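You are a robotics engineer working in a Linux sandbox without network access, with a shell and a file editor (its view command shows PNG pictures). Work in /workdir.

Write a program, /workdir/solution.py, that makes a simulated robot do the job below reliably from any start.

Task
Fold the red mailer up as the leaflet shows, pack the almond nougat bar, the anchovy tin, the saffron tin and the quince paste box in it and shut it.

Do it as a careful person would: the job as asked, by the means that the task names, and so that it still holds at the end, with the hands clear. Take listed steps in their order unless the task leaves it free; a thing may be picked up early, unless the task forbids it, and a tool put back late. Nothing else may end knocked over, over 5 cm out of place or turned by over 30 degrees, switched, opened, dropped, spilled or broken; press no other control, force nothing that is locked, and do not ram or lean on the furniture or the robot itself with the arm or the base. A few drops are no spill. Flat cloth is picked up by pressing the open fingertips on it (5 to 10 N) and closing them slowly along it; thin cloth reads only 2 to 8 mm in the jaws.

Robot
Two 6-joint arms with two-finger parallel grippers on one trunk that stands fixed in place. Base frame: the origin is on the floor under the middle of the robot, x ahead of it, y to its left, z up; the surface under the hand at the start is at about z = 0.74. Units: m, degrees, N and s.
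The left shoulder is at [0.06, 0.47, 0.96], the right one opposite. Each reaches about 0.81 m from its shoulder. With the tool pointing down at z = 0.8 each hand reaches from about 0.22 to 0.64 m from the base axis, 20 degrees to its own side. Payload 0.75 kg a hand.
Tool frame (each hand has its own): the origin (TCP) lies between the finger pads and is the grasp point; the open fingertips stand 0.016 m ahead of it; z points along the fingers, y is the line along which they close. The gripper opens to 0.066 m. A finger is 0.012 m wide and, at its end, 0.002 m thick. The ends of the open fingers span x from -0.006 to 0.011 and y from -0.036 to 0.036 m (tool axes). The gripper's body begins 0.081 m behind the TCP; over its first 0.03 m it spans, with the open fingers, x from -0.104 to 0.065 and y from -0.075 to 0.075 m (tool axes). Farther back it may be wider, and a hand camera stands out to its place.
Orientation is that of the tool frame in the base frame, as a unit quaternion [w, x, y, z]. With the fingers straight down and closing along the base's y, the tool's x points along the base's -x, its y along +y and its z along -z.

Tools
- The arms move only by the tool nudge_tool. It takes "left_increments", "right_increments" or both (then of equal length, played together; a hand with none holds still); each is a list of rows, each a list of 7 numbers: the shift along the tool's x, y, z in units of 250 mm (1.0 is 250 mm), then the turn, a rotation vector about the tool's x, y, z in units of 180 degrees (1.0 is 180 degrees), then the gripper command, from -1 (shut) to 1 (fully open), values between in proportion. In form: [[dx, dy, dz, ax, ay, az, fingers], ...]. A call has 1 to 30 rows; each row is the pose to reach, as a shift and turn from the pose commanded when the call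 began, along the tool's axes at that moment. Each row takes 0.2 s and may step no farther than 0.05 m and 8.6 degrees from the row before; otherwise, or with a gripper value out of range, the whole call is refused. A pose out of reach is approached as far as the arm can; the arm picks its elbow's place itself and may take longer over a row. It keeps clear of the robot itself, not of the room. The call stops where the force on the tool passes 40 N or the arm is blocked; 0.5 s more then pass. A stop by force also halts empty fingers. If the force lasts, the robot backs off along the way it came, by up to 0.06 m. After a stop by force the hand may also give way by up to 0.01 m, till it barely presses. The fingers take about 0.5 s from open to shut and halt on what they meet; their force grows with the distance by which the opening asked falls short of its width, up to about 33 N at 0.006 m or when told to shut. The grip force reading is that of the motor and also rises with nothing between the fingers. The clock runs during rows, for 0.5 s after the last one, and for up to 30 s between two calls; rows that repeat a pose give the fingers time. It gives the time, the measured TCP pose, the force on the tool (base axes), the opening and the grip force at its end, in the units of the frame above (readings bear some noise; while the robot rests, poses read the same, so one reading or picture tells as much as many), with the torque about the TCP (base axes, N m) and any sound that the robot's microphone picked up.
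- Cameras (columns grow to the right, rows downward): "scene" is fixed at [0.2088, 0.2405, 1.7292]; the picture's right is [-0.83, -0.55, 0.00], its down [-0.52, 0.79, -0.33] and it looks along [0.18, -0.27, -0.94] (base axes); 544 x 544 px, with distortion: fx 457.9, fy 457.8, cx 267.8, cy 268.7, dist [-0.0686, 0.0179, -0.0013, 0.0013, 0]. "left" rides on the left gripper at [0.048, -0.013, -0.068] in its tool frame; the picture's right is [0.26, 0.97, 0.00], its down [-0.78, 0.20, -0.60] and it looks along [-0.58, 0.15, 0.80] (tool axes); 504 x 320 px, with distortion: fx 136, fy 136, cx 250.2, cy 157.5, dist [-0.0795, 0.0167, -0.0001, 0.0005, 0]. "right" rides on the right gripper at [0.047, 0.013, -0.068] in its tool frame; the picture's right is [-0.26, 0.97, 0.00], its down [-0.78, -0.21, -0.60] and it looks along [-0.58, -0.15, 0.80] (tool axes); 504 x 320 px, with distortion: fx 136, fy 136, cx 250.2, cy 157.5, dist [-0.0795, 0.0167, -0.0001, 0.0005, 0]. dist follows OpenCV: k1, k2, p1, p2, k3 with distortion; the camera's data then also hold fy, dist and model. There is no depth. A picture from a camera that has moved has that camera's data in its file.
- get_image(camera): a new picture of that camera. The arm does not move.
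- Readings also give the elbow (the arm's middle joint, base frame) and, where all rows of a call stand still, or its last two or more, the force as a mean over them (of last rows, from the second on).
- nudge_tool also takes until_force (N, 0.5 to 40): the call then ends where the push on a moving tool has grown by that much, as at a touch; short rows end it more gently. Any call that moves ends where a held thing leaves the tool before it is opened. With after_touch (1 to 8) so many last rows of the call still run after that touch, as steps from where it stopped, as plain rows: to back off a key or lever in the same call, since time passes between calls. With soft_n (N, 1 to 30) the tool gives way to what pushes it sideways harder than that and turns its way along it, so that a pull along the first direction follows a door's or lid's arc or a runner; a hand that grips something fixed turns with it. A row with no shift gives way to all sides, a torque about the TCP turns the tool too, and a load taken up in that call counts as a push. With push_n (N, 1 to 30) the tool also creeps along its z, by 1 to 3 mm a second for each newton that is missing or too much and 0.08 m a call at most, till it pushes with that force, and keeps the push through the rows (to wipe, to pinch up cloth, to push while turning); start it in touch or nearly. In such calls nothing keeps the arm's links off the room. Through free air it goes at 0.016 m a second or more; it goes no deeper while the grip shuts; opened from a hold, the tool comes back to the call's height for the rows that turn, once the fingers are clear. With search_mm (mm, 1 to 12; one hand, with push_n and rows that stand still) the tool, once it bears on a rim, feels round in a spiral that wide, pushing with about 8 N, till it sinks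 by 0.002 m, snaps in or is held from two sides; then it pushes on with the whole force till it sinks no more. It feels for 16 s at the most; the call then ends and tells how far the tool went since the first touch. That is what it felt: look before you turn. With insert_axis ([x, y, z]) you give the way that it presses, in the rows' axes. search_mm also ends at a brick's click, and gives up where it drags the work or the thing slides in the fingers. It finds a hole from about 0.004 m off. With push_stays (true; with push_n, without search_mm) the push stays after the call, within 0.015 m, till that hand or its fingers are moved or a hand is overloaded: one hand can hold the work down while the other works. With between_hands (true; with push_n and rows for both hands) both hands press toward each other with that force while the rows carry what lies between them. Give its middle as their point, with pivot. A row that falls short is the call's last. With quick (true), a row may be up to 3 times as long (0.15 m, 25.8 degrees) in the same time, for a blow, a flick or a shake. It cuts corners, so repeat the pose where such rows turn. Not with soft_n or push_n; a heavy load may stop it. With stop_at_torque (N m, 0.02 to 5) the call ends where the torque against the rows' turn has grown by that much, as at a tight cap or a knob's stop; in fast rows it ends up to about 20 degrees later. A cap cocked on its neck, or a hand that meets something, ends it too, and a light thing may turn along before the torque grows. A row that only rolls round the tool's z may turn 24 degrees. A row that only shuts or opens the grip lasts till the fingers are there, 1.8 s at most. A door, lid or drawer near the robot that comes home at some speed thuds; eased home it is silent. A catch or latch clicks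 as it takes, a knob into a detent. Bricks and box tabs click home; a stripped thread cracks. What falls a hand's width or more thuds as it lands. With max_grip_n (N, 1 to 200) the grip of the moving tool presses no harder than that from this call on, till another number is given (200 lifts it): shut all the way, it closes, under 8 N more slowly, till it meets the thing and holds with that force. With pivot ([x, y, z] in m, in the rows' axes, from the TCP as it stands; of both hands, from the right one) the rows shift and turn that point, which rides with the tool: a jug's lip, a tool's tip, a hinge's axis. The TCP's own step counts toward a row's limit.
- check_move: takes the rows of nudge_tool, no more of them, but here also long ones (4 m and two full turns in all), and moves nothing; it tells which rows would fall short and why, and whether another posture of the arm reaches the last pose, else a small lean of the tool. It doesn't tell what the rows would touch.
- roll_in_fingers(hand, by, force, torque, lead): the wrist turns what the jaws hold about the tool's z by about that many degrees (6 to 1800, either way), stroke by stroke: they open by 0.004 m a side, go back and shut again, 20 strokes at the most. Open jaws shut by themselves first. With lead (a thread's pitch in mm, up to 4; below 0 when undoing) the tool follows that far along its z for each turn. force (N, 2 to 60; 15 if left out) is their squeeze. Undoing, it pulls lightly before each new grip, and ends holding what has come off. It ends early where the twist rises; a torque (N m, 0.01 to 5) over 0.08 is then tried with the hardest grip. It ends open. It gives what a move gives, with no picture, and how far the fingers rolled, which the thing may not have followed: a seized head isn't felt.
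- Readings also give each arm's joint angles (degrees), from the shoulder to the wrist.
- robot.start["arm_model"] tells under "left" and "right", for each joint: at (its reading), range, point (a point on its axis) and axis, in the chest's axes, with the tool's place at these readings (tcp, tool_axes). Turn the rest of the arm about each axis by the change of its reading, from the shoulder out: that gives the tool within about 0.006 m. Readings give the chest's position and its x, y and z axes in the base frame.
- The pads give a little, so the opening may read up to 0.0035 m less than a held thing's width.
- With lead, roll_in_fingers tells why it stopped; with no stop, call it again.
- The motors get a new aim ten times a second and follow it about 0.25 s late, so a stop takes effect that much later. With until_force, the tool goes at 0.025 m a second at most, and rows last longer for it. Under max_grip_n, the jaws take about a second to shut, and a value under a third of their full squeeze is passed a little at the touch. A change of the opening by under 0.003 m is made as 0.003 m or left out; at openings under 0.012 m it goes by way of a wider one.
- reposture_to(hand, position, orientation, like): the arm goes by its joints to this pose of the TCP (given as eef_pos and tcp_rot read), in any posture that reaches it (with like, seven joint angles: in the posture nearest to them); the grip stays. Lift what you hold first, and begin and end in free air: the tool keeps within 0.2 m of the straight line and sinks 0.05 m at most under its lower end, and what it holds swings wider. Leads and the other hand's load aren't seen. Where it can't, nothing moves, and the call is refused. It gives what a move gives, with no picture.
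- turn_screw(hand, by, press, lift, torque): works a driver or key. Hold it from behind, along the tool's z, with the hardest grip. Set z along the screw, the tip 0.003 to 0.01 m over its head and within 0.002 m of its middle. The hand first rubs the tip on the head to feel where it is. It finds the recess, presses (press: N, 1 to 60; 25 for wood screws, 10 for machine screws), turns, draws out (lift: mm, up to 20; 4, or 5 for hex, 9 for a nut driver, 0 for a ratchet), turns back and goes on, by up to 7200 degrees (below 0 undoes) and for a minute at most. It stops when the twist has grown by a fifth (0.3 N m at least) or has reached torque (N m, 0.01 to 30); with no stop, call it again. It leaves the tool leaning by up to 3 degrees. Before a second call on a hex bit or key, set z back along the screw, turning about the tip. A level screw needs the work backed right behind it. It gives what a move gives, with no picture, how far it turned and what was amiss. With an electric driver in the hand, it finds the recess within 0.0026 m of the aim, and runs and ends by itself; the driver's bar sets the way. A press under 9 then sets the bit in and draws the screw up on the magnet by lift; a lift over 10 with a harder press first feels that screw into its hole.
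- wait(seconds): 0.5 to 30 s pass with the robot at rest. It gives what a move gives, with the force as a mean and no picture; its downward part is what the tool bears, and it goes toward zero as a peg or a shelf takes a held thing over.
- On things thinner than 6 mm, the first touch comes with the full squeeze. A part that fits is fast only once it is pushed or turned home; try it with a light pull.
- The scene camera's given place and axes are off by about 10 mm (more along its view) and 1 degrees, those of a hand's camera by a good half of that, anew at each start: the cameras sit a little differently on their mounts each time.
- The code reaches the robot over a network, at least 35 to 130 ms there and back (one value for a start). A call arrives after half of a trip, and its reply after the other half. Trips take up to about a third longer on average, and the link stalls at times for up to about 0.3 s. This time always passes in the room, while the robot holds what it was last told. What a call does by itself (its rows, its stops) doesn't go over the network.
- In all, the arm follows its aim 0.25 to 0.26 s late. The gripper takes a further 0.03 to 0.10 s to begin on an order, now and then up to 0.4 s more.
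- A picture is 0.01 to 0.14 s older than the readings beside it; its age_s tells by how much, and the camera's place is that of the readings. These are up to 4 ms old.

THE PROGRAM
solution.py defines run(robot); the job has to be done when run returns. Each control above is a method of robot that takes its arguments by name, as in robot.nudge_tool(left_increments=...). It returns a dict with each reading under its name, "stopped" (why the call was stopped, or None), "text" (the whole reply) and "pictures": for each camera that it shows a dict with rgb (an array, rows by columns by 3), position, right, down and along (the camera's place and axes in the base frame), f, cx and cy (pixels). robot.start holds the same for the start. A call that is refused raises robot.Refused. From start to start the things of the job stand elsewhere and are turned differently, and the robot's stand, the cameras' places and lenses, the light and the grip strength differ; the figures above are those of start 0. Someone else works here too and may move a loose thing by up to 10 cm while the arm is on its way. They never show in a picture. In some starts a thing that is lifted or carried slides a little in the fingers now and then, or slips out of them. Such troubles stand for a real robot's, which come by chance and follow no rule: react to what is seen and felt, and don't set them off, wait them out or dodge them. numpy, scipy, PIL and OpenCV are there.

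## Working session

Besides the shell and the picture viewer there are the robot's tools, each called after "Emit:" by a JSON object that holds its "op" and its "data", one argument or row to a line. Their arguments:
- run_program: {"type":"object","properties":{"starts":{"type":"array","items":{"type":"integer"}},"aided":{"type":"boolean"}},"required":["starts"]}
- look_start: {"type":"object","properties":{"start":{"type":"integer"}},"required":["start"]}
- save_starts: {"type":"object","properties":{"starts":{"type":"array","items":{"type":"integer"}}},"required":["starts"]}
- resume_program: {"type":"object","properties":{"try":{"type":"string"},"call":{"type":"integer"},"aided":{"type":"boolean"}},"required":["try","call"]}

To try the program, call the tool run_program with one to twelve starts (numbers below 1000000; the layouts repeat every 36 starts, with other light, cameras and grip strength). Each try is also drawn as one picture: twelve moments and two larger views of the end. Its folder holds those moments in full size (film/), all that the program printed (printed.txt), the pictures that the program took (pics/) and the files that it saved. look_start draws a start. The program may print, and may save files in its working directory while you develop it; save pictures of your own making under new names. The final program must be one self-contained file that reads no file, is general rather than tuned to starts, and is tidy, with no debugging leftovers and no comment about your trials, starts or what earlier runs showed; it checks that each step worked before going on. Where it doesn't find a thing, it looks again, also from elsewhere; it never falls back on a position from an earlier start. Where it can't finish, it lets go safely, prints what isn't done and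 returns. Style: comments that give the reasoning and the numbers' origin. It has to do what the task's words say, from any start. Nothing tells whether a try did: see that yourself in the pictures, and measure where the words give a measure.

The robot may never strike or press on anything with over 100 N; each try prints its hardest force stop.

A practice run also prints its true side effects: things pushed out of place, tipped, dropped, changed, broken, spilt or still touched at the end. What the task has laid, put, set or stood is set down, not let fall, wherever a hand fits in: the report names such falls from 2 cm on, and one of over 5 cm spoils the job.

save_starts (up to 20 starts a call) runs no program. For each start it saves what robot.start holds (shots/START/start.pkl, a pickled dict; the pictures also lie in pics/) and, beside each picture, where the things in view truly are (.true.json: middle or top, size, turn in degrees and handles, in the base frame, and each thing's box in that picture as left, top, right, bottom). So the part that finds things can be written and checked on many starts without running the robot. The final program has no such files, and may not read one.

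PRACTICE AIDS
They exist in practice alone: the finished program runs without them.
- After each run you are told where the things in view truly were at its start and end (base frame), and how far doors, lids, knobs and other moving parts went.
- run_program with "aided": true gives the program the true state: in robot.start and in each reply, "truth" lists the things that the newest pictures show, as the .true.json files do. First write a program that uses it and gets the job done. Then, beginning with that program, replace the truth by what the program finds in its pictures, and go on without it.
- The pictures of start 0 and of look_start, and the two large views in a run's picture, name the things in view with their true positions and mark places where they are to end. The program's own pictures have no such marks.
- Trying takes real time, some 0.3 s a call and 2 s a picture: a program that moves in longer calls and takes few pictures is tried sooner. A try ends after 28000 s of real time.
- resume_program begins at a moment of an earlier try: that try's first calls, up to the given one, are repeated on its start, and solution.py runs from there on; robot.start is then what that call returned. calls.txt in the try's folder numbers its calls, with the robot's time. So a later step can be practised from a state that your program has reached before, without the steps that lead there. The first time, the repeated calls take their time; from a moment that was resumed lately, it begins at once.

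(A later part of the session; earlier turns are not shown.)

```bash
cd /workdir && cat p/70_fold.py
```

```text
# ---------------------------------------------------------------- folding
# The board's creases keep about 0.6 of a bend beyond 12 degrees, so a panel that is to stay
# square has to be bent nearly double.

OPEN = 0.066
SIDES = {"left": 1, "right": -1}
WALLS = {"back": 1, "front": -1}
RIM_HEIGHT = 60.6   # mm: top of a finished side wall
HOME = 90, 80, 99.5     # the angles of its three creases


def pad(side, opening=OPEN):
    """The end of one finger's pad, in tool axes."""
    return TIP + Y * side * opening / 2


def jaws(opening):
    """The gripper command for an opening (m)."""
    return float(np.clip(2 * opening / OPEN - 1, -1, 1))


class Folder(Watcher):
    """The single moves that fold the mailer. Each ends with a look at what it has done."""

    def __init__(self, robot):
        super().__init__(robot)
        self.holding = None     # the place at which the right hand presses the mailer down
        self.locked = set()     # the sides whose tabs are home
        self.rolling = None     # the side that is being locked
        self.clicked = set()    # the sides whose tabs were heard to click

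    def at(self, place, R, point, fingers=None):
        """Way point that puts the tool's `point` at `place` (mm), with both place and R in mailer axes."""
        R = self.mailer.axes @ R
        return self.mailer.point(*place) - R @ point, R, fingers

    def felt(self, arm, point):
        """Where the tool's `point` is, in mailer axes (mm)."""
        p, R = self.where(arm)
        return self.mailer.axes.T @ (p + R @ point - self.mailer.point(0, 0, 0)) / MM

    def check_clamp(self, panel):
        """Jaws shut on the board read 1.8 mm, empty ones 0."""
        if not 0.0007 < self.reply["left_grip_width"] < 0.005:
            raise Failed(f"the {panel} isn't between the fingers")

    def survey(self, folds=None, moved=0.005):
        """Look at the mailer from the left, without turning the wrist over; again if it is found elsewhere."""
        arm, flipped = self.left, self.left.aim[4] < 0
        for again in range(3):
            before = self.mailer.place.copy()
            middle = self.mailer.point(0, 0, 0).clip(vec(0.36, -0.1, 0), vec(0.44, 0.3, 1)) + Z * 0.02 * again
            # From right beside it the lid would be seen edge on. A second try is judged from elsewhere.
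            front = (0.0, -0.035)[(self.tries + again) % 2] * np.sign(cosd(before[2]))
            if flipped:
                p, R = middle + vec(front, 0.22, 0.15), tool_frame(vec(0.05, -1, -0.3), -X)
            else:
                p, R = middle + vec(front, 0.18, 0.16), tool_frame(vec(0.1, -0.5, -1), X)
            self.travel({arm: (p, R, 1)}, flipped)
            self.look([arm, None], folds, moved, anywhere=True)
            if self.agreement > 0.5 and np.linalg.norm((self.mailer.place - before)[:2]) < 0.03:
                return
            self.let_up()
            moved = 0.015
        if self.agreement < 0.4:
            raise Failed("the mailer wasn't found")

    def check(self, spreads, moved=0.005):
        """See what a move has done, starting from what it was meant to do."""
        self.mailer.folds.update(self.outcomes[0])
        self.survey(spreads, moved)

    def press(self, arm, p, R, force):
        """Bring the fingertips down on what lies at this pose, and press with this force."""
        self.go(arm, [(p + Z * 0.012, R, None)], hold=0)
        self.go(arm, [(p + Z * 0.001, R, None), (*arm.pressing(p, R, force * Z / 2), None), (*arm.pressing(p, R, force), None)],
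                step=0.004)

    def hold_down(self):
        """Press the right fingertips on the flap or rim next to them, so that the mailer can't slide or turn."""
        if self.holding is not None and np.abs((self.mailer.place - self.holding) / vec(0.012, 0.012, 6)).max() < 1:
            return
        self.let_up()
        arm, side = self.right, "right" if cosd(self.mailer.place[2]) > 0 else "left"
        s = SIDES[side]
        out = self.mailer.axes @ Y * s
        if side in self.locked:
            # The hand keeps away from the lid, and its wide side is turned outward to leave room for
            # the other hand. The rim is right over the floor's edge, so the push is a little inward.
            spot, roll, least, opening, force = vec(-26, s * 96, RIM_HEIGHT), -1, 25, 0.052, -24 * Z - 4 * out
        else:
            spot, roll, least, opening, force = vec(0, s * 185, CARD / MM), 1, 5, OPEN, -14 * Z
        for tilt in range(least, 56, 5):
            pose = lambda: self.at(spot, tool_frame(-Y * s * sind(tilt) - Z * cosd(tilt), X * s * roll), TIP + X * 0.003 * roll)[:2]
            if all(arm.within_reach(pose()[0] + Z * height, pose()[1]) for height in (-0.015, 0.05)):
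                break
        p, R = pose()
        self.travel({arm: (p + Z * 0.08 + out * 0.03, R, jaws(opening))})
        self.go(arm, [(p + Z * 0.035 + out * 0.01, R, None)], hold=0)
        self.look([arm, None], moved=0.003)
        self.holding = self.mailer.place.copy()
        self.press(arm, *pose(), force)

    def let_up(self):
        if self.holding is not None:
            arm, self.holding = self.right, None
            p, R = self.where(arm)
            self.go(arm, [(p + Z * 0.008, R, None)], step=0.006, hold=0)
            self.go(arm, [(p + Z * 0.07 - R[:, 2] * 0.06, R, None)], hold=0)
            self.park(arm)

    def drag(self, *places):
        """Slide the mailer through these places: by its front wall, or, while that lies flat,
        with the open fingertips pressed on its floor."""
        arm, wall, turn = self.left, self.mailer.folds["front"] > 60, places[-1][2] - self.mailer.place[2]
        s = np.sign(cosd(self.mailer.place[2]))
        self.let_up()

        def pose(place):
            # Where the mailer is too far off, the hand takes it nearer to the arm's side and slants.
            mailer = Mailer(*place)
            if wall:
                spot, R = (-60, 22 * s * slant, 36), about(X, -17 * s * slant) @ tool_frame(-Z + X * 0.03, X * roll)
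            else:
                spot, R = (25 - 22 * slant, 0, CARD / MM), about(Y, -15 * slant) @ tool_frame(-Z, Y * roll)
            return mailer.point(*spot) - mailer.axes @ R @ TIP, mailer.axes @ R

        # Of the two ways to hold the hand, take the one that keeps the wrist's roll in its range.
        for slant, roll in ((slant, roll) for slant in range(3) for roll in (1, -1)):
            if all(arm.within_reach(*pose(place)) for place in (self.mailer.place, *places)):
                p, R = pose(self.mailer.place)
                if abs(arm.posture(p, R)[5] + np.radians(turn) / 2) < np.pi / 2 and arm.within_reach(p + Z * 0.11, R):
                    break
        else:
            raise Failed("the mailer is out of reach")
        over = lambda: vec(*pose(self.mailer.place)[0][:2], TABLE + 0.146) - self.mailer.axes @ X * (0.002 if wall else 0.01)
        self.travel({arm: (over() + vec(0, 0.24, 0.04), R, 0.2 if wall else 1)})
        self.go(arm, [(over(), None, None)])
        self.look([arm])
        p, R = pose(self.mailer.place)
        path = []
        for start, end in zip((self.mailer.place, *places), places):
            count = 4 + int(max(np.linalg.norm((end - start)[:2]) / 0.012, abs(end[2] - start[2]) / 4.5))
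            path += [pose(start + (end - start) * part) for part in np.sin(np.linspace(0, np.pi / 2, count)) ** 2]
        self.go(arm, [(p + Z * 0.05, R, None)], hold=0)
        if wall:
            self.go(arm, [(p, R, None), (p, R, -0.3), (p, R, -0.7), (p, R, -1)], hold=2)
            self.check_clamp("front wall")
            self.go(arm, [(*step, None) for step in path], hold=2)
        else:
            self.press(arm, p, R, -Z * 8)
            self.go(arm, [(*arm.pressing(*step, -Z * 8), None) for step in path], hold=2)
        self.mailer.place = places[-1].copy()
        p, R = self.where(arm)
        self.go(arm, [(p, R, -0.7), (p, R, -0.3)] if wall else [(p + Z * 0.008, R, None)], step=0.006, hold=1)
        self.go(arm, [(p + Z * 0.05, R, None), (over(), R, None), (over() + vec(0, 0.2, 0.03), R, None)], hold=0)
        self.survey(moved=0.015)

    def peel(self, edge, inward, radius, force=5):
        """Lift a flat flap by 60 degrees: push a fingertip against its cut edge, and carry that up by friction."""
        arm, R, point = self.left, tool_frame(inward * sind(18) - Z * cosd(18), -inward), pad(1)
        at = lambda ahead, z: self.at(edge + inward * ahead + Z * z, R, point, 1)
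        height = lambda: self.felt(arm, point)[2]
        self.travel({arm: at(-50, 140)})
        self.go(arm, [at(-15, 50)])
        self.look([arm])
        # The edge is only 2.6 mm high, so the table is felt for first, and then met again lightly:
        # a fingertip that presses on it sticks.
        self.go(arm, [at(-5, 14)], hold=0)
        self.go(arm, [at(-4, 6), at(-4, -0.8)], step=0.005)
        table = height()
        self.go(arm, [at(-4, 10)], hold=0)
        self.go(arm, [at(-4, table + 2.5)], step=0.004)
        low = 2 * table + 2.9 - height()
        self.go(arm, [at(-4, low)], step=0.002)
        # Pushing with the waist joint alone leaves the height as it is.
        way = unit(np.cross(Z, at(0, 0)[0] - arm.shoulder))
        way *= np.sign(way @ self.mailer.axes @ inward)
        pushing = lambda ahead, z, push: (*arm.pressing(*at(ahead, z)[:2], push, point), 1)
        for _ in range(3):
            self.go(arm, [pushing(-4, low, way * (force + 1))], step=0.003)
            if (self.felt(arm, point) - edge) @ inward > -1.2:
                break
            low += 0.4
        self.go(arm, [pushing(radius * (1 - cosd(a)), table + radius * sind(a), force * (way * cosd(a) - Z * sind(a) / 2))
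                     for a in range(4, 61, 4)], step=0.003, hold=0)
        return R

    def lift_ear(self, wall):
        """Bend a flat wall's left ear up, so that the fingers can get under it."""
        arm, ear, x = self.left, f"left {wall} ear", WALLS[wall] * 80
        R = self.peel(vec(x, 149.7, 0), -Y, 55)
        self.go(arm, [self.at(vec(x, 158, 60), R, pad(1)), self.at(vec(x, 165, 75), R, pad(1))], step=0.015)
        self.mailer.folds[ear] = 25
        self.expect({ear: 2})
        self.look([arm], {ear: 15})

    def fold_wall(self, wall, place):
        """Clamp a wall's raised left ear and turn the wall over, while the table bears the floor.

        Once the wall stands, the mailer is carried along to `place`."""
        arm, ear, k = self.left, f"left {wall} ear", WALLS[wall]
        start, grip = self.mailer.place.copy(), tool_frame(-Y * cosd(20) - X * k * sind(20), -Z * k)
        first = self.mailer.folds[wall] if self.mailer.folds[wall] > 10 else 0

        def holding(angle, fingers=-1.0, carried=1.0):
            # The ear's own crease is bent so that the gripper's body stays off the table.
            bend = np.interp(angle, (0, 30, 60, 90, 120, 135, 157), (52, 48, 30, 5, -3, -18, -33))
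            mailer = self.mailer.copy(**{wall: angle, ear: bend})
            mailer.place = start + (place - start) * carried
            p, R = mailer.on_panel(ear, (k * 92, 112, -1.3 * (fingers > -1)), grip)
            return p - R @ pad(k, OPEN * (1 + fingers) / 2) + Z * 0.003 * sind(angle) ** 2, R, fingers

        p, R, _ = holding(first, 0.3, 0)
        out = self.mailer.axes @ Y
        under = 0.005 * (R[:, 1] * k if first else -Z)
        self.go(arm, [(arm.pose(arm.aim)[0] + out * 0.05 + Z * (0.1 if arm.pose(arm.aim)[0][2] < TABLE + 0.12 else 0), None, None)], hold=0)
        self.travel({arm: (p + out * 0.09 + Z * 0.13, holding(max(first, 15), 0.3, 0)[1], 0.3)}, flipped=True)
        self.go(arm, [(p + out * 0.055 + under, R, None)], hold=0)
        self.go(arm, [(p + out * 0.02 + under, R, None), (p, R, None)], step=0.012, hold=0)
        self.go(arm, [holding(first, fingers, 0) for fingers in (0, -0.3, -0.6, -0.9, -1)], hold=2)
        self.check_clamp(ear)
        self.let_up()
        self.expect({wall: 86, ear: 3}, *({wall: angle, ear: 20} for angle in (60, 35, 5)))
        angles = np.linspace(first, 120, 13)[1:]
        self.go(arm, [holding(a, carried=np.clip((i - 3) / 5, 0, 1)) for i, a in enumerate(angles)], hold=0)
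        self.mailer.place = place.copy()
        # The crease ends at 148 degrees, and the soft arm needs 9 more to get it there.
        self.go(arm, [holding(135), holding(157)])
        self.reply = self.robot.wait(seconds=25)    # a crease that is held goes on setting
        self.go(arm, [holding(a) for a in (135, 120, 100, 90)], hold=0)
        p, R, _ = holding(85)
        self.go(arm, [(p, R, -0.8), (p, R, -0.4), (p - R[:, 2] * 0.05 + Z * 0.02, R, None)], step=0.015, hold=0)
        self.check({wall: 8, ear: 10, f"right {wall} ear": 8}, 0.015)

    def crease(self, panel):
        """Fold an ear or a wing from the side: sweep it round with one fingertip, then pinch it to its wall.

        The fingertip starts low and far from the crease, or it would push the wall over instead."""
        arm, (wall, (_, y), (_, s), _) = self.left, PANELS[panel]
        k = WALLS.get(wall, 1)
        # Where on the blank the fingertips are (mm) and how far the hand dips, at the sweep's start
        # and end: as low as the table and the other panels leave room for.
        heights, dips, radius = {"back": ((87, 98), (27, 20), 42), "front": ((81, 87), (32, 28), 42),
                                 "lid": ((152, 160), (15, 15), 34)}[wall]
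        # A wall is left a little beyond upright; the lid stays as it is.
        rest, give = (87, 1) if wall in WALLS else (self.mailer.folds[wall], 0)
        finger = -s * k     # with the gripper's wide side up, this one is nearer to the box's middle

        def at(out, inside, opening, force=np.zeros(3), lean=0.0):
            height, dip = (np.interp(-out, (-20, 10), ends) for ends in (heights, dips))
            grip = tool_frame(-Y * s * cosd(dip) - X * k * sind(dip), -Z * s * k)
            p, R = self.mailer.copy(**{wall: rest + give * lean}).on_panel(wall, (k * height, y + s * out, inside), grip)
            point = pad(finger, opening * MM)
            return *arm.pressing(p - R @ point, R, R @ grip.T @ force, point), jaws(opening * MM)

        def around(angle, gap, force=0.0, lean=0.0):
            r = np.interp(angle, (80, 140), (radius, 24))
            out, inside = r * cosd(angle) + 2 * sind(angle), r * sind(angle) - 2 * cosd(angle)
            return at(out, inside, max(inside, radius * (angle < 91)) + gap, force * vec(0, -s * sind(angle), max(0, cosd(angle))), lean)

        # The finger's back is a wedge of 25 degrees, so it has to start that much behind the panel.
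        behind = min(self.mailer.folds[panel] - 35, 30)
        outside = at(75, radius * sind(behind) - 3, 20)
        p, R, _ = outside
        self.travel({arm: (p + Z * 0.06 - R[:, 2] * 0.03, R, jaws(0.02))}, flipped=True)
        self.expect(*({panel: angle} for angle in (92, 62, 35, 5)))
        self.go(arm, [outside, at(radius + 4, radius * sind(behind) - 3, 20)], step=0.02, hold=0)
        self.go(arm, [around(a, 12, 2.5 * np.clip(a / 60, 0, 1)) for a in np.linspace(behind + 10, 90, 9)], hold=0)
        # From here on the other finger backs the wall. A wing is pinched flatter: short of square, it would land on the rim.
        pinch = around(150, -4 if give else -7, lean=6)
        self.go(arm, [around(a, 4, 3) for a in (100, 110, 120, 130, 140)] + [pinch], hold=3)
        self.reply = self.robot.wait(seconds=2)
        # It stays there while the jaws open, so that the wall is left as upright as its crease allows.
        self.go(arm, [around(a, 0, lean=8) for a in (140, 125, 110, 95)], step=0.015)
        self.go(arm, [at(0, radius, radius + 10), at(25, radius, radius + 10), at(75, radius, radius + 10)], step=0.015)
        self.check({panel: 12, wall: 5 if give else 8})

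    def at_flap(self, side, finger, y, z, tilt, opening=66, inside=0.0):
        """Way point for a side flap: the outer (1) or inner (-1) fingertip is at y and z (mm), with the fingers tilted inward.

        On the first side the gripper's motor faces the lid, so the hand leans away from that. `inside`
        the box it is nearer to the middle, to clear the front wall, and leans more; but far to the left
        that would straighten the wrist, so there it leans less once it is past the wing."""
        s, eased = SIDES[side], np.interp(self.mailer.place[1], (0.23, 0.3), (0, 6)) * np.interp(tilt, (15, 35), (1, 0))
        R = about(Y, -(10 + inside * (10 - eased)) * (s > 0)) @ tool_frame(-Y * s * sind(tilt) - Z * cosd(tilt), Y * s)
        return self.at(vec(-33 + 16 * inside, s * y, z), R, pad(finger, opening * MM), jaws(opening * MM))

    @staticmethod
    def flap(side, *values):
        """Values for the three creases of a side flap."""
        return {f"{side} {name}": value for name, value in zip(("outer", "rim", "inner"), values)}

    def lift_flap(self, side):
        """Bend the end of a flat side flap up, so that a finger can get under it."""
        arm, s = self.left, SIDES[side]
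        R = self.peel(vec(-31, s * 222.8, 0), -Y * s, 64)
        self.go(arm, [self.at(vec(-31, s * 203, 66), R, pad(1)), self.at(vec(-31, s * 235, 75), R, pad(1))], step=0.015)
        self.mailer.folds.update(self.flap(side, 2, 18, 5))
        self.expect(self.flap(side, 0, 1, 0))
        self.look([arm], self.flap(side, 6, 12, 6))

    @staticmethod
    def on_flap(outer, curl, depth, off=0.0):
        """y and z (mm) of the back of a flap's inner wall, `depth` in from its edge and `off` away from it.

        `curl` is the sum of the two creases along the rim. The first of them bends first, and
        gives some of that back once the tabs ride on the floor."""
        rim = np.interp(curl, (0, 90, 130, 157, 180), (0, 85, 98, 98, 65))
        chain = (58, outer), (6.7, outer + rim), (55.7 - depth, outer + curl), (1.3 + off, outer + curl - 90)
        return vec(98.3, 1.3) + sum(length * vec(cosd(a), sind(a)) for length, a in chain)

    def raise_flap(self, side):
        """Break in the flap's creases: stand its outer wall up, then curl it along its rim, so that it will clear the ears."""
        arm = self.left
        under = lambda *steps: [self.at_flap(side, 1, y, z, 50) for y, z in steps]
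        over = lambda *steps: [self.at_flap(side, -1, *step) for step in steps]
        # The fingertip works its way out toward the edge: the other way, friction would jam the flap.
        lifting = lambda *angles: under(*(self.on_flap(outer, 36 + outer / 10, 42 - outer / 7) for outer in angles))
        self.travel({arm: under((250, 75))[0]})
        self.expect(*(self.flap(side, *angles) for angles in ((21, 50, 2), (2, 50, 2), (45, 5, 0), (2, 10, 2))))
        self.go(arm, under((240, 30), (232, 7)), step=0.02, hold=0)
        self.go(arm, under((185, 7)) + lifting(*range(0, 91, 10)), step=0.012, hold=8)
        self.go(arm, lifting(75, 60, 45), step=0.02, hold=0)
        # As in a bending brake: one fingertip takes the outer wall down to the table, the other
        # finger is behind the inner wall, and the hand turns upright.
        self.go(arm, over((112, 85, 42, 66), (120, 62, 38, 50), (128, 43, 34, 32)), step=0.012, hold=0)
        self.go(arm, over((136, 30, 28, 22), (142, 18, 18, 16), (144, 9, 8, 12), (144, 4, 0, 12), (144, 3, -15, 12)),
                step=0.006, turn=5, hold=10)
        self.go(arm, over((143, 14, 0, 18), (136, 32, 8, 26), (122, 52, 8, 46), (106, 80, 8, 66), (106, 125, 8, 66), (140, 145, 8, 66)),
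                step=0.016, hold=0)
        self.check(self.flap(side, 8, 8, 3))

    def roll_flap(self, side):
        """Push the curled flap over the ears with one fingertip while the other backs its outer wall, and pinch its tabs home."""
        arm, folds = self.left, self.mailer.folds

        def at(outer, curl, depth, off=0.0, squeeze=0.0):
            # The hand turns upright as the inner wall comes down. The outer finger keeps well off
            # until it is lower than the rim; from then on its tip or its pad touches the outer wall.
            tilt = np.interp(outer + curl, (160, 178, 195, 210, 225, 238, 247, 270), (42, 32, 18, 5, -6, -12, -10, 0))
            y, z = self.on_flap(outer, curl, depth, off)
            by_tip = (1.3 - (y - 98.3) * sind(outer) + (z - 1.3) * cosd(outer)) / sind(outer + tilt)
            by_pad = (99.6 + 58 * cosd(outer) - y) * cosd(tilt) - (1.3 + 58 * sind(outer) - z) * sind(tilt)
            opening = max(by_tip, by_pad) + np.interp(outer + curl, (130, 150, 180), (66, 20, 1)) + 2 * off
            return self.at_flap(side, -1, y + squeeze / 2, z, tilt, np.clip(opening - squeeze, 0, 66), inside=1)

        outer, curl = folds[side + " outer"], folds[side + " rim"] + folds[side + " inner"]
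        p, R, _ = at(outer, curl, 16, 22)
        self.travel({arm: (p + Z * 0.07 + self.mailer.axes @ Y * SIDES[side] * 0.02, R, 1)})
        self.go(arm, [(p, R, 1)], hold=0)
        # A flap whose tabs aren't home springs back to about half of each bend.
        self.expect(*(self.flap(side, *angles) for angles in (HOME, (50, 50, 62), (45, 50, 10), (21, 50, 2))))
        self.rolling, self.heard = side, ""
        way = (28, 56, 16), (38, 58, 16), (50, 64, 16), (62, 75, 14), (74, 86, 12), (84, 94, 10), (90, 105, 10), (90, 120, 12), (90, 135, 14)
        self.go(arm, [at(a, max(b, curl + 5), depth) for a, b, depth in way if a >= min(90, outer + 4)], step=0.01, hold=0)
        for squeeze in (11, 14, 9, 14):
            # From here the tabs ride on the floor, and the wall has to rise by 4 mm. As the hand
            # turns back upright, the pad's friction helps with that.
            self.go(arm, [at(90, 148, 17), at(90, 157, 18), at(90, 165, 19), at(90, 173, 20), at(90, 180, 21), at(90, 180, 21, squeeze=10)],
                    step=0.004, turn=4, hold=5)
            # Squeezed hard, the wall can't sink into its slots. So the grip is eased to little more
            # than the 7 N with which it springs open, and the fingers stroke it down.
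            p, R = arm.pose(arm.aim)
            self.go(arm, [(p, R, -1)], hold=4, max_grip_n=squeeze)
            self.go(arm, [(p - Z * 0.014, R, None)], step=0.002, hold=3)
            self.go(arm, [(p - Z * 0.007, R, jaws(0.016)), (p, R, None)], step=0.004, hold=0, max_grip_n=200)
            if "click" in self.heard:
                break
        self.go(arm, [(None, None, -0.2), (p - R[:, 2] * 0.07, R, 0.3), self.at_flap(side, 1, 220, 140, 15, 44, 1)], step=0.02)
        self.check(self.flap(side, 8, 10, 10))

    def note_locked(self):
        """A side is locked if it stands upright and its tabs have clicked. With no click it is pinched twice more first."""
        side, self.rolling = self.rolling, None
        if side and "click" in self.heard:
            self.clicked.add(side)
        if side and self.mailer.folds[side + " outer"] > 78 and (side in self.clicked or self.tries > 2):
            home = {**self.flap(side, *HOME), **{name: 90 for wall in WALLS for name in (wall, f"{side} {wall} ear")}}
            self.mailer.folds.update(home)
            self.fixed.update(home)
            self.locked.add(side)

    def open_lid(self):
        """Clamp the tuck flap from its side and bend it in, while the lid is laid back out of the hands' way."""
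        arm = self.left
        angles = lambda: vec(self.mailer.folds["lid"], self.mailer.folds["tuck"])

        def at(lid, tuck, fingers=-1.0, radius=22, y=20):
            p, R = self.mailer.copy(lid=lid, tuck=tuck).on_panel("tuck", (231.6 + radius, y, 0), tool_frame(-X, -Z))
            return p - R @ TIP, R, fingers

        self.travel({arm: at(*angles(), 0.3, 40, 220)})
        self.go(arm, [at(*angles(), 0.3, 40, 130)])
        self.look([arm], {"lid": 6, "tuck": 6})
        start = angles()
        self.go(arm, [at(*start, 0.3, 30, 90)] + [at(*start, fingers) for fingers in (0.3, -0.1, -0.4, -0.7, -1)], step=0.02, hold=2)
        self.check_clamp("tuck flap")
        self.expect({"lid": -50, "tuck": 82}, {"lid": -25, "tuck": 45}, {"lid": 0, "tuck": 5})
        self.go(arm, [at(*start + (vec(-90, 138) - start) * part) for part in np.linspace(0.1, 1, 10)], step=0.015)
        self.reply = self.robot.wait(seconds=8)
        self.go(arm, [at(-75, 120), at(-60, 100), at(-47, 82), at(-47, 82, -0.6), at(-47, 82, -0.2), at(-47, 82, -0.2, 70),
                     at(-47, 82, -0.2, 80, 150)], step=0.02, hold=0)
        self.check({"lid": 12, "tuck": 15})

    def shut_lid(self):
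        """Bring the lid over with the front fingertip on the tuck flap, and steer that in behind the front wall.

        Halfway the other fingertip meets the lid, so that the two pushes all but cancel; it then presses the lid home."""
        arm, lid, tuck = self.left, self.mailer.folds["lid"], self.mailer.folds["tuck"]

        def at(panel, flat, lid, tuck, tilt, opening, force=np.zeros(3), off=0):
            # Far back the hand also leans to the left, for its reach.
            R = self.mailer.axes @ about(X, np.interp(lid, (-50, 20), (-28, 0))) @ tool_frame(X * sind(tilt) - Z * cosd(tilt), X)
            p = self.mailer.copy(lid=lid, tuck=tuck).on_panel(panel, (flat, 10, -1.3 - off), R)[0]
            point = pad(-1 if panel == "tuck" else 1, opening * MM)
            return *arm.pressing(p - R @ point, R, self.mailer.axes @ force, point), jaws(opening * MM)

        def steer(lid, tuck, pushing=1, off=0):
            # The force that the two creases call for, at about 0.35 N m a radian each.
            force = vec(np.interp(lid, (-45, 0, 40, 70), (-1.5, -0.5, 1.5, 2.5)), 0, np.interp(lid, (-45, 0), (-2, -4.5)))
            return at("tuck", 261.6, lid, tuck, np.interp(lid, (10, 42, 75), (0, -8, 25)), 44, force * pushing, off)

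        def onward(*steps):
            return [steer(*step) for step in steps if step[0] > lid + 10]

        on_lid = lambda lid, tilt, opening, force, off=0: at("lid", 184, lid, 0, tilt, opening, -Z * force, off)
        if lid < 5:
            self.hold_down()
        p, R, fingers = steer(lid, tuck, 0, 12)
        self.travel({arm: (p + Z * 0.02 + Y * 0.16, R, fingers)})
        self.expect(*({"lid": angle, "tuck": 88} for angle in (90, 70, 45, 20, -5, -30)))
        self.go(arm, [(p + Z * 0.012 + Y * 0.05, R, None), (p, R, None)], step=0.025)
        self.go(arm, [steer(lid + 2, tuck + 6), steer(lid + 10, max(95, tuck + 8)), *onward((-15, 100), (0, 102), (12, 102))], step=0.008)
        self.let_up()   # the right wing is about to pass the holding fingers
        # The tuck flap's edge clears the front wall from 102 degrees on.
        self.go(arm, onward((28, 102), (42, 106), (50, 109), (58, 111)) + [steer(lid, 112) for lid in (63, 68, 73)], step=0.008)
        self.go(arm, [on_lid(74, 22, 54, 5), on_lid(76, 14, 66, 5), on_lid(83, 6, 66, 6), on_lid(90, -3, 66, 7)], step=0.004)
        self.go(arm, [on_lid(90, -3, 66, 14)], step=0.004, hold=3)
        self.go(arm, [on_lid(90, -3, 66, 0, 3), on_lid(90, -3, 66, 0, 25)], step=0.006, hold=0)
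        self.go(arm, [on_lid(90, -3, 66, 0, 120)], step=0.02, hold=0)
        self.check({"lid": 6, "tuck": 6}, 0.012)
```

```bash
cd /workdir && cat p/80_pack.py
```

```text
# ---------------------------------------------------------------- packing
# The fingers thicken so fast that they only fit in over the middle of the box, so the items are
# stacked there: three layers of 17 mm under a lid 55 mm above the floor.

# name: its place in the stack (mm to the left of the middle, layer)
STACK = {"almond nougat bar": (0, 0), "anchovy tin": (0, 1), "saffron tin": (-34, 2), "quince paste box": (35, 2)}
BAR_LAST = {"anchovy tin": (0, 0), "saffron tin": (-34, 1), "quince paste box": (35, 1), "almond nougat bar": (0, 2)}
GRIP = 12   # N: enough for the heaviest item, and easy on the cartons
PLATFORM = 0.187, 0.85      # m: the robot lets no part of a hand be both behind this x and under this z


def hand_points(opening):
    """Points over a hand's fingers, the rail that they run on and its cameras (tool axes)."""
    def block(*ranges):
        return np.stack(np.meshgrid(*[np.linspace(a, b, 2 + int((b - a) / 7)) for a, b in ranges]), -1).reshape(-1, 3) * MM

    parts = [block((-27, 27), (-78, 78), (-100, -73)), block((25, 67), (-27, 27), (-95, -64)), block((-106, -55), (-27, 27), (-135, -79))]
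    for z in range(16, -70, -6):
        grown = min(1, (16 - z) / 55)
        finger = block((-2.5 - 23.5 * grown, 7.5 + 22.5 * grown), (0, 2 + 26 * grown), (z, z)) + Y * opening / 2
        parts += [finger, finger * vec(1, -1, 1)]
    return np.vstack(parts)


class Packer(Folder):
    """Finds the items and stacks them in the mailer."""

    def __init__(self, robot):
        super().__init__(robot)
        self.things = {}        # the tray, and the items that are known to lie somewhere
        self.stack = STACK
        self.packed = set()     # the items in the mailer; one that is still among the things is to be set right
        self.trail = []         # the way points by which the item in a hand has come

    def look_over_table(self, wanted):
        """Find the tray and the unpacked items; from further places until the wanted one is among them."""
        arm = self.right
        self.let_up()
        for heading in (35, 55, 15):
            views = []
            for radius in (0.27, 0.41, 0.53):
                p = vec(*(arm.shoulder + about(Z, heading) @ X * radius)[:2], TABLE + 0.25)
                self.travel({arm: (*self.reachable(arm, p, 0), 1)})
                views.append(self.view(arm))
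            self.park(arm)
            found = []
            for name in SIZES:
                if name in self.packed:
                    continue
                # Other things score up to 0.6. Glare can bring the right one below that, so further tries ask less.
                least = 0.62 - 0.05 * min(self.tries - 1, 3) * (name == wanted)
                thing = search_plane(name, views, vec(0.42, -0.14, TABLE), 0.32, found)
                if name == wanted and thing.score < least:      # it may have fallen on another item
                    thing = search_plane(name, views, vec(0.42, -0.14, TABLE + 0.018), 0.32)
                if thing.score >= least and not self.in_mailer(thing.foot):
                    self.things[name] = self.grounded(thing)
                    found += [thing] * (name != "tray")
            if wanted in self.things:
                return
        raise Failed(f"the {wanted} wasn't found")

    def ground(self, points, name, rim=True):
        """The height of what is under these points: table, tray, or an item other than the named one."""
        heights = np.full(points.shape[:-1], TABLE)
        for other in self.things.values():
            outside, top = other.distance(points), min(other.foot[2], TRAY_FLOOR) + other.size[2]
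            if other.name == "tray":
                top = np.where(rim & (outside > -TRAY_RIM), top, TRAY_FLOOR)
            heights = np.maximum(heights, top * (outside < 0) * (other.name != name))
        return heights

    def grounded(self, thing):
        """The thing with its foot at the height of what it lies on; one that has fallen may be propped up at one end."""
        if thing.name != "tray" and not self.in_mailer(thing.foot):
            heights = self.ground(thing.underside(), thing.name)
            thing.foot[2] = (heights + heights[::-1]).max() / 2
        return thing

    def in_mailer(self, place, beyond=0.0):
        """Whether a place is over the mailer's floor, or no more than that beyond its side walls."""
        return (np.abs((place - self.mailer.point(0, 0, 0)) @ self.mailer.axes)[:2] < (0.059, 0.098 + beyond)).all()

    def spot(self, name):
        """The item as it is to lie in the mailer."""
        y, layer = self.stack[name]
        return Thing(name, self.mailer.point(-1, y, CARD / MM + 17 * layer), self.mailer.place[2] + 90)

    def beside(self, name):
        """The item on the table, in line with the stack and well clear of the right wall."""
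        return Thing(name, self.mailer.point(-8, -190, 0), self.mailer.place[2] + 90)

    @staticmethod
    def over(thing, grasp, height=0.0, fingers=None):
        """Way point for a tool pose that is given in a thing's axes (y along its length), raised by `height`."""
        axes = about(Z, thing.yaw - 90)
        return thing.foot + axes @ grasp[0] + Z * height, axes @ grasp[1], fingers

    def fits(self, p, R, opening):
        """Whether a hand at this pose is clear of the mailer and of the robot's own platform."""
        points = p + hand_points(opening) @ R.T
        return not self.mailer.touches(points) and not (points[:, ::2] < PLATFORM).all(1).any()

    def serves(self, arm, thing, grasp, opening, heights=(0, 0.08)):
        poses = [self.over(thing, grasp, height)[:2] for height in heights]
        return all(arm.within_reach(*pose) for pose in poses) and all(self.fits(*pose, opening) for pose in poses)

    def on_the_way(self, thing, goal):
        """The item at places between where it lies and its goal; it enters the mailer over the right wall."""
        end = self.beside(thing.name) if self.in_mailer(goal.foot) and not self.in_mailer(thing.foot) else goal
        return [Thing(thing.name, thing.foot + (end.foot - thing.foot) * part, thing.yaw + (end.yaw - thing.yaw) * part)
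                for part in np.linspace(0, 1, 9)]

    def plan_grasp(self, arm, thing, goal):
        """A grip across the item's width that serves both where it lies and at its goal, or None.

        Of the item's two headings, `thing` is left with the one that the grip is meant for."""
        s, opening = SIDES[arm.name], thing.size[1] + 0.006
        turn = (thing.yaw - goal.yaw + 90) % 180 - 90
        for tilt, lean in sorted(((tilt, lean) for tilt in range(0, 41, 4) for lean in (0, -4, 4, -8, 8)),
                                 key=lambda pair: pair[0] + 4 * abs(pair[1])):
            # The gripper's narrow side is the lower one, and the lowest corner of a fingertip is 5 mm up.
            R = about(Y, lean) @ tool_frame(-Y * s * sind(tilt) - Z * cosd(tilt), X * s)
            grasp = Z * MM * (5 + 5 * sind(tilt) + 23 * abs(sind(lean))) - R @ TIP, R
            if not self.serves(arm, goal, grasp, opening - 0.004, (0, TABLE + 0.08 - goal.foot[2])):
                continue
            for way in (turn, turn - 180 * np.sign(turn)):
                thing.yaw = goal.yaw + way
                if self.serves(arm, thing, grasp, opening) and all(arm.within_reach(*self.over(place, grasp, 0.04)[:2])
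                                                                   for place in self.on_the_way(thing, goal)):
                    return grasp
        return None

    def plan(self, thing):
        """The hand, grip and goal for an item, or None. Where the tray keeps the mailer out of the
        right hand's reach, that hand sets the item down beside it, and the left one packs it."""
        tips = thing.foot + about(Z, thing.yaw + 90) @ X * np.outer([1, -1], thing.size[1] / 2 + vec(0.004, 0.01)).reshape(-1, 1)
        if not self.in_mailer(thing.foot) and self.ground(tips, thing.name, rim=False).max() > thing.foot[2] + 0.009:
            return None     # a fingertip would land on its neighbour
        options = [(self.right, self.spot)]
        if self.mailer.place[1] > 0.2:
            options = [(self.left, self.spot), (self.right, self.beside)]
        for arm, goal in options:
            if grasp := self.plan_grasp(arm, thing, goal(thing.name)):
                return arm, grasp, goal
        return None

    def approach(self, arm, name, grasp, opening):
        """Come down over an item, and find it afresh on the way: it may have been moved."""
        thing = self.things[name]
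        self.park(self.left if arm is self.right else self.right)
        if arm is self.left:    # it keeps in front of the open lid
            self.travel({arm: self.over(self.spot(name), grasp, 0.11)})
            self.go(arm, [self.over(self.beside(name), grasp, 0.12)], hold=0)
        self.travel({arm: self.over(thing, grasp, 0.1, jaws(opening))})
        for heights, half in (((0.08,), 0.04), ((0.045, 0.03), 0.012)):
            self.go(arm, [self.over(thing, grasp, height) for height in heights])
            view = self.view(arm)
            seen = search_plane(name, [view], thing.foot, half)
            turn = (seen.yaw - thing.yaw + 90) % 180 - 90
            # Glare can hide its colour, so less is asked of a find that agrees with the last one.
            if seen.score < (0.42 if abs(turn) < 15 and np.abs(seen.foot - thing.foot).max() < 0.015 else 0.65):
                del self.things[name]
                raise Failed(f"the {name} isn't where it was")
            seen.yaw = thing.yaw + turn
            # Close up the fingers hide much of its outline, so there it is only checked.
            if half > 0.02:
                thing = self.things[name] = self.grounded(refine(seen, view))
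            if abs(turn) > 15 or np.linalg.norm((seen.foot - thing.foot)[:2]) > 0.007:
                self.things[name] = self.grounded(seen)
                raise Failed(f"the {name} has moved")
        return thing

    def way_out(self, thing):
        """A shift over free ground that takes an item 2 cm beyond where it can first be gripped."""
        tray = self.things["tray"]
        inward = unit((tray.foot - thing.foot) * vec(1, 1, 0))
        for turn in (0, 30, -30, 60, -60, 90, -90, 135, -135, 180):
            way = about(Z, turn) @ inward
            for length in np.arange(0.04, 0.13, 0.01):
                end = thing.shifted(way * length)
                under = end.underside(1.1)
                # Off the tray it keeps behind the mailer's front wall, where there is sure to be table.
                off_limits = tray.distance(end.foot) > 0 and end.foot[0] < self.mailer.place[0] - 0.02
                if off_limits or self.mailer.touches(under + Z * 0.01, 0.015):
                    break
                if self.ground(under, thing.name).max() <= min(thing.foot[2], TRAY_FLOOR) \
                        and self.plan(self.grounded(thing.shifted(way * (length - 0.02)))):
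                    return way * length
        return inward * 0.08

    def slide(self, name):
        """Slide an item that can't be gripped where it lies, with both fingertips pressed on its top."""
        arm, thing = self.right, self.things[name]
        opening = min(OPEN, thing.size[0] - 0.016)
        # The fingertips stand in line with its length, and the hand tilts about that line, narrow side down.
        for tilt, half_turn in ((tilt, half_turn) for tilt in range(0, 56, 5) for half_turn in (0, 180)):
            R = about(Z, half_turn) @ tool_frame(X * sind(tilt) - Z * cosd(tilt), Y)
            grasp = Z * thing.size[2] - R @ (TIP + X * 0.004 * (tilt > 0)), R
            if self.serves(arm, thing, grasp, opening, (-0.012, 0.08)):
                break
        thing = self.approach(arm, name, grasp, opening)
        shift = self.way_out(thing)
        places = [self.grounded(thing.shifted(shift * part)) for part in np.linspace(0, 1, 6)]
        self.press(arm, *self.over(thing, grasp)[:2], -Z * 6.5)
        self.go(arm, [(*arm.pressing(*self.over(place, grasp)[:2], unit(shift) * 2 - Z * 6.5), None) for place in places], step=0.008)
        self.things[name] = places[-1]
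        self.go(arm, [self.over(places[-1], grasp, 0.01), self.over(places[-1], grasp, 0.08)], step=0.015, hold=0)

    def holds(self, arm, thing):
        """Whether the jaws are as wide as the item; the pads give by up to 3.5 mm."""
        return -0.005 < self.reply[arm.name + "_grip_width"] - thing.size[1] < 0.004

    def check_grip(self, arm, thing):
        if not self.holds(arm, thing):
            raise Failed(f"the {thing.name} isn't in the fingers")

    def look_in(self, arm, name, grasp):
        """A picture from above an item's spot."""
        spot = self.spot(name)
        p, R, fingers = self.over(spot, grasp, TABLE + 0.085 - spot.foot[2], jaws(spot.size[1] + 0.006))
        self.go(arm, [(vec(*arm.pose(arm.aim)[0][:2], p[2]), None, None), (p, R, fingers)], step=0.012)
        return self.view(arm)

    def shows_inside(self, name, view):
        """Whether the item's colour covers a third of its own area in the mailer; the others' labels make up to a quarter."""
        pixels = view.project(np.array([self.mailer.point(x, y, 20) for x in range(-48, 49, 3) for y in range(-87, 88, 3)]))
        own = view.inside(pixels) * view.sample(view.free * (likeness(name, view.rgb) == 1), pixels)
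        return own.sum() * 3 ** 2 > np.prod(SIZES[name][:2]) / 3

    def stroke_flat(self, arm, name, grasp, inward):
        """Push a fallen item off the right wall, to the side that it is on. Outside, it may also stand on end."""
        spot = self.spot(name)
        at = lambda y, z: self.over(spot.shifted(self.mailer.point(-8, y, z - 5) - spot.foot), grasp, 0, jaws(0.016))
        # The fingertips pass just over the rim; a leaning item stands out above it by up to a third of its length.
        low, high = RIM_HEIGHT + 4, RIM_HEIGHT + 6 + spot.size[0] / MM / 3
        if inward:
            self.go(arm, [at(-30, high), at(-190, high), at(-190, low)], hold=0)
            self.go(arm, [at(-75, low)], step=0.008)
        else:
            self.go(arm, [at(-35, low), at(-106, low), at(-122, 44), at(-138, 36), at(-200, 36)], step=0.008)
            self.go(arm, [at(-200, high)], hold=0)

    def find_in_mailer(self, arm, name, grasp, slipped):
        """See where an item has come to lie. It is to be set right if the next one or a wing could land on it."""
        well_inside = self.in_mailer(self.where(arm)[0], -0.04)
        view = self.look_in(arm, name, grasp)
        if slipped and (well_inside or self.shows_inside(name, view)):
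            self.stroke_flat(arm, name, grasp, inward=True)
            view = self.look_in(arm, name, grasp)
        if not (well_inside or self.shows_inside(name, view)):
            self.packed.discard(name)
            return self.stroke_flat(arm, name, grasp, inward=False)
        self.packed.add(name)
        self.go(arm, [(arm.pose(arm.aim)[0] + self.mailer.axes @ Y * SIDES[arm.name] * 0.19, None, None)])
        if slipped:     # the stroke has pushed the mailer, too
            self.look([arm, None], moved=0.012, anywhere=True)
        spot = self.spot(name)
        near, far = (search_plane(name, [view], spot.foot, half) for half in (0.01, 0.05))
        seen = far if far.score > near.score + 0.17 else near      # glare on the item below can pass for it
        # The wings come down 10 mm from the bar's ends, and the two short items lie 11 mm apart.
        x, y, _ = (seen.foot - spot.foot) @ self.mailer.axes / MM
        astray = abs(x) > 14 or abs(y) > 7.5 or abs(sind(seen.yaw - spot.yaw)) > 0.35
        if seen.score > 0.55 and astray and self.tries < 6 and self.plan(seen):
            self.things[name] = seen

    def pack(self, name):
        """One move toward having this item in the mailer."""
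        self.let_up()
        if name not in self.things:
            self.look_over_table(name)
        if not (plan := self.plan(self.things[name])):
            if name in self.packed:     # there is no room to set it right after all
                del self.things[name]
                return
            if self.stack == STACK and not self.packed:     # in the full tray there is no room to slide the bar
                self.stack = BAR_LAST
                return
            return self.slide(name)
        arm, grasp, goal = plan
        width = self.things[name].size[1]
        thing = self.approach(arm, name, grasp, width + (0.008 if self.in_mailer(self.things[name].foot) else 0.015))
        self.go(arm, [self.over(thing, grasp)], step=0.007)
        del self.things[name]
        self.go(arm, [(None, None, -1)], hold=3, max_grip_n=GRIP)
        self.check_grip(arm, thing)
        self.carrying, self.trail, slipped = (arm, thing), [self.over(thing, grasp)], False
        try:
            self.carry(arm, thing, grasp, goal)
            self.go(arm, [self.over(goal(name), grasp, 0.012)], step=0.015, hold=0)
            self.go(arm, [self.over(goal(name), grasp, -0.0015)], step=0.004)
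        except Failed:
            # One that slips out over the mailer or its wall is looked for there first.
            slipped = not self.holds(arm, thing) and goal == self.spot and self.in_mailer(self.where(arm)[0], 0.07)
            if not slipped:
                raise
        self.carrying = None
        self.go(arm, [(None, None, jaws(width + 0.006))], hold=3, max_grip_n=200)
        if goal == self.spot:
            self.find_in_mailer(arm, name, grasp, slipped)
        else:
            self.go(arm, [self.over(goal(name), grasp, 0.02), self.over(goal(name), grasp, 0.12)], step=0.015, hold=0)
            self.things[name] = goal(name)

    def carry(self, arm, thing, grasp, goal):
        """Take the item to above its goal, as low as is free, so that it wouldn't fall far."""
        name, way = thing.name, self.on_the_way(thing, goal(thing.name))
        level = lambda place, height: self.over(place, grasp, TABLE + height - place.foot[2])
        low = next((height for height in (0.036, 0.06) if height > thing.foot[2] - TABLE + 0.01
                    and all(self.fits(*level(place, height)[:2], thing.size[1] + 0.02) for place in way)
                    and not any(self.mailer.touches(place.outline()[0].reshape(-1, 3) * vec(1, 1, 0) + Z * (TABLE + height), 0.015)
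                                for place in way)), 0.076)

        def onward(*points, **options):
            self.go(arm, list(points), **options)
            self.trail += points
            self.check_grip(arm, thing)

        onward(level(thing, low), step=0.015, hold=0)
        onward(*(level(place, low) for place in way[4::4]), step=0.025)
        if goal == self.spot:
            onward(level(way[-1], 0.076), step=0.02)
            self.look([arm, None], moved=0.003)
            onward(level(goal(name), 0.076), step=0.02)

    def put_back(self):
        """Take an item that is still in the fingers back the way it came, and set it down."""
        arm, thing = self.carrying
        if self.holds(arm, thing):
            p, R, _ = self.trail[0]
            self.go(arm, self.trail[:0:-1] + [(p + Z * 0.012, R, None)], step=0.02, hold=0)
            self.go(arm, [(p, R, None)], step=0.004)
        self.carrying = None
```

```bash
cd /workdir && cat p/90_job.py; cat src/ed.py; cat mk.py
```

```text
# ---------------------------------------------------------------- the job

class Job(Packer):
    """Chooses the places and the order of the moves."""

    def __init__(self, robot):
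        super().__init__(robot)
        self.creased = set()    # the wings and ears that were seen to stand square
        self.nearest = None     # the mailer's place for the lid's moves, once chosen

    def clear_of_tray(self, least, room):
        """The y, `least` or more, that leaves this much room to the tray."""
        return max(least, self.things["tray"].outline()[0][..., 1].max() + 0.012 + room)

    def working_place(self, side):
        """Where the mailer lies with that side toward the left hand: just far enough out for the wrist's
        range, because the hand comes near the leaflet at the far ear."""
        if side == "left":
            return vec(0.405, self.clear_of_tray(0.17, 0.235), -3)
        return vec(0.405, self.clear_of_tray(0.10, 0.14), -181)

    def lid_place(self):
        """As near to the right arm as the tray allows; the open lid has to stay clear of a hand over the items."""
        if self.nearest is None:
            items = [thing for name, thing in self.things.items() if name != "tray"]
            for y in np.arange(0.055, 0.2, 0.005):
                mailer = Mailer(0.35, y, -5)
                if (all(self.things["tray"].distance(mailer.point(x, -100, 0)) > 0.014 for x in range(-60, 61, 20)) and
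                        all(np.linalg.norm(item.foot - mailer.point(x, -87, 0)) > 0.1 for x in range(60, 151, 30) for item in items)):
                    break
            self.nearest = mailer.place
        return self.nearest

    def packing_place(self):
        """There, if the right hand reaches the floor from there. Otherwise, with room for an item between it and the tray."""
        near = self.lid_place()
        return near if near[1] < 0.105 else vec(0.365, self.clear_of_tray(0.24, 0.265), -5)

    def bring_to(self, place, slack=(0.013, 0.03, 6)):
        """Drag the mailer to a place, unless it is near enough."""
        for _ in range(3):
            now = self.mailer.place
            if (np.abs(place - now) < slack).all():
                return
            # It is turned round where its flat flap clears the tray and the left wrist can follow.
            pivot = vec(0.41, self.clear_of_tray(0.17, 0.235) if len(self.locked) < 2 else self.clear_of_tray(0.15, 0.14))
            turn = place[2] - now[2]
            if abs(turn) < 60:
                self.drag(place)
            elif now[0] > 0.445 or now[1] < 0.06:
                self.drag(vec(*pivot, now[2]))
            else:
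                self.drag(vec(*pivot, now[2] + np.sign(turn) * 10), vec(*pivot, place[2]), place)

    def raise_wall(self, wall):
        y, ear = self.working_place("left")[1], f"left {wall} ear"
        # The front ear is only within the wrist's range with the mailer far out and turned to the right.
        places = {"back": vec(0.42, y, -17), "front": vec(0.398, y, -7)}
        x, now, yaw = self.mailer.place
        if wall == "front" and self.mailer.folds[wall] < 60:
            self.bring_to(places["back"], (0.016, 0.04, 5.5))
        elif not (0.275 < min(x, x + 0.185 * sind(yaw)) and x < 0.43 and now < 0.34 and abs(yaw) < 20):
            self.bring_to(vec(x.clip(0.3, 0.38), min(max(now, y), 0.3), 2), (0.016, 0.03, 5))
        self.hold_down()
        if self.mailer.folds[wall] < 10 and self.mailer.folds[ear] < 13:
            self.lift_ear(wall)
        if self.mailer.folds[wall] >= 10 or self.mailer.folds[ear] >= 13:
            self.fold_wall(wall, places[wall])

    def fold_in(self, panel):
        side = panel.split()[0]
        self.bring_to(self.lid_place(), (0.011, 0.012, 5)) if panel == "left wing" else self.bring_to(self.working_place(side))
        self.hold_down()
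        self.crease(panel)
        # A wing that stands at 84 degrees or less lands on the rim.
        if self.mailer.folds[panel] > max(83, 90 - 2 * self.tries):
            self.creased.add(panel)

    def lock_side(self, side):
        angles = lambda: vec(*(self.mailer.folds[name] for name in self.flap(side, 0, 0, 0)))
        lifted = lambda: angles() @ (2, 1, 1) >= 7      # about the height of the flap's edge in mm
        curled = lambda: angles() @ (0, 1, 1) >= 36
        self.bring_to(self.working_place(side), (0.03, 0.04, 10))
        self.hold_down()
        if not lifted():
            self.lift_flap(side)
        if lifted() and not curled():
            self.raise_flap(side)
        if curled():
            self.roll_flap(side)

    def fold_tuck_flap(self):
        self.bring_to(self.lid_place(), (0.016, 0.03, 8))
        self.hold_down()
        self.open_lid()

    def pack_in(self, name):
        self.bring_to(self.packing_place(), (0.016, 0.016, 8))
        self.pack(name)

    def close_up(self):
        if self.mailer.folds["lid"] < 5:    # farther over, the tuck flap hangs where the fingers take the front wall
            self.bring_to(self.lid_place(), (0.02, 0.03, 8))
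        self.shut_lid()

    def steps(self):
        """The steps in their order: what each is, whether it is done, and the move that does it."""
        folds, full = self.mailer.folds, len(self.packed) == len(STACK)
        yield "finding the tray", "tray" in self.things, lambda: self.look_over_table("tray")
        for wall in WALLS:
            yield f"raising the {wall} wall", folds[wall] > 75, lambda: self.raise_wall(wall)
        for side in SIDES:
            for ear in (f"{side} {wall} ear" for wall in WALLS):
                # Once the flap stands, it covers the ears and pushes them the rest of the way.
                yield f"folding the {ear} in", folds[ear] > 78 or folds[side + " outer"] > 30, lambda: self.fold_in(ear)
            yield f"locking the {side} side", side in self.locked, lambda: self.lock_side(side)
        for wing in ("right wing", "left wing"):
            yield f"folding the {wing} in", wing in self.creased, lambda: self.fold_in(wing)
        yield "folding the tuck flap in", full or folds["lid"] < -38 and folds["tuck"] > 65, self.fold_tuck_flap
        for name in self.stack:
            yield f"packing the {name}", name in self.packed - set(self.things), lambda: self.pack_in(name)
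        yield "shutting the lid", folds["lid"] > 85, self.close_up

    def withdraw(self, arm):
        """Let go; draw the hand back along its fingers, up, and out to its side, in front of the lid."""
        p, R = self.where(arm)
        arm.aim, arm.way = arm.joints(self.reply), np.zeros(6)
        if p[2] > TABLE + 0.24 or not self.mailer:
            return
        # Among the items there is little room to open; a springy flap needs a lot, or it would be carried along.
        fingers = jaws(max(self.reply[arm.name + "_grip_width"] + 0.006, 0.02))
        wide = fingers if self.mailer.folds["tuck"] > 30 else 1
        for back in (0.06, 0.03, 0):
            away = p - R[:, 2] * back + Z * 0.02
            high = vec(*away[:2], max(away[2], TABLE + 0.14))
            if all(arm.reach(point, R, arm.aim) is not None for point in (away, high)):
                break
        self.go(arm, [(p + Z * 0.002, R, fingers)] * 3, max_grip_n=200)
        self.go(arm, [((2 * p + away) / 3, R, (fingers + wide) / 2), (away, R, wide), (high, R, None)], step=0.012)
        out = self.mailer.axes @ Y * np.sign(cosd(self.mailer.place[2])) * SIDES[arm.name]
        ahead, across = (high - self.mailer.point(0, 0, 0)) @ np.column_stack([self.mailer.axes @ X, out])
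        before = high - self.mailer.axes @ X * max(0, ahead) * (across < -0.1)
        aside = before + out * max(0, 0.18 - across)
        if arm.reach(aside, R, arm.aim) is not None:
            self.go(arm, [(before, R, None), (aside, R, None)], step=0.025, hold=0)

    def clear_hands(self):
        """Set down what is held, and take both hands away from the work."""
        press_again = lambda: self.go(self.right, [(None, None, None)])    # a stop has ended the right hand's push
        for move in (lambda: self.carrying and self.put_back(), lambda: self.holding is None or press_again(),
                     lambda: self.withdraw(self.left), lambda: self.withdraw(self.right), lambda: self.park(self.right)):
            self.attempt("clearing the hands", move)
        self.carrying = self.holding = None

    def attempt(self, what, move):
        try:
            move()
            return True
        except (Failed, self.robot.Refused) as why:
            print(f"{what}: {why}")
            return False

    def recover(self):
        """After a failed move: free both hands and take stock of the mailer."""
        self.clear_hands()
        self.survey({name: 8 for name in self.mailer.folds}, 0.015)

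    def work(self):
        """Do the first undone step, over and over. Returns what is left undone."""
        tried = []
        while step := next((step for step in self.steps() if not step[1]), None):
            what, _, move = step
            tried.append(what)
            self.tries = tried.count(what)
            # A lid that stays ajar has something under it, and is not to be forced.
            if self.tries > (4 if move == self.close_up else 9):
                break
            if not (self.attempt(what, move) or any(self.attempt("finding the mailer", self.recover) for _ in range(3))):
                break
            self.note_locked()
        return [what for what, done, _ in self.steps() if not done]

    def finish(self):
        self.clear_hands()
        self.attempt("clearing the hands", lambda: self.park(self.left))


def run(robot):
    job = Job(robot)
    try:
        job.settle_in()
        undone = job.work()
    except (Failed, robot.Refused) as why:
        undone = [f"everything, because {why}"]
    job.finish()
    print("Not done: " + "; ".join(undone) if undone else "The mailer is folded, packed and shut.")
def sub(f,a,b):
    f='/workdir/'+f; s=open(f).read(); assert s.count(a)==1,(f,a[:60],s.count(a)); open(f,'w').write(s.replace(a,b))
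#!/usr/bin/env python3
"""mk.py exp/x.py [RUN CALL]...: dev solution = p/*.py + dev hooks + experiment;  mk.py final: p/*.py only"""
import sys,glob,pickle
src=''.join(open(f).read() for f in sorted(glob.glob('/workdir/p/*.py')))
def key(r,n):
    e=[x for x in pickle.load(open(f'/workdir/runs/{r}/log.pkl','rb')) if x['n']==int(n)][0]
    assert e.get('step') or e['state'],'no state'
    return r,n,{k:list(t['centre']) for k,t in e['T'].items() if 'centre' in t}
if sys.argv[1]!='final':
    src+='\n'+open('/workdir/src/dev.py').read()+'\nRESUME=%r\n'%([key(r,n) for r,n in zip(sys.argv[2::2],sys.argv[3::2])],)+open('/workdir/src/dev3.py').read()+open(sys.argv[1]).read()
compile(src,'solution.py','exec'); open('/workdir/solution.py','w').write(src); print('built',sys.argv[1:])
```

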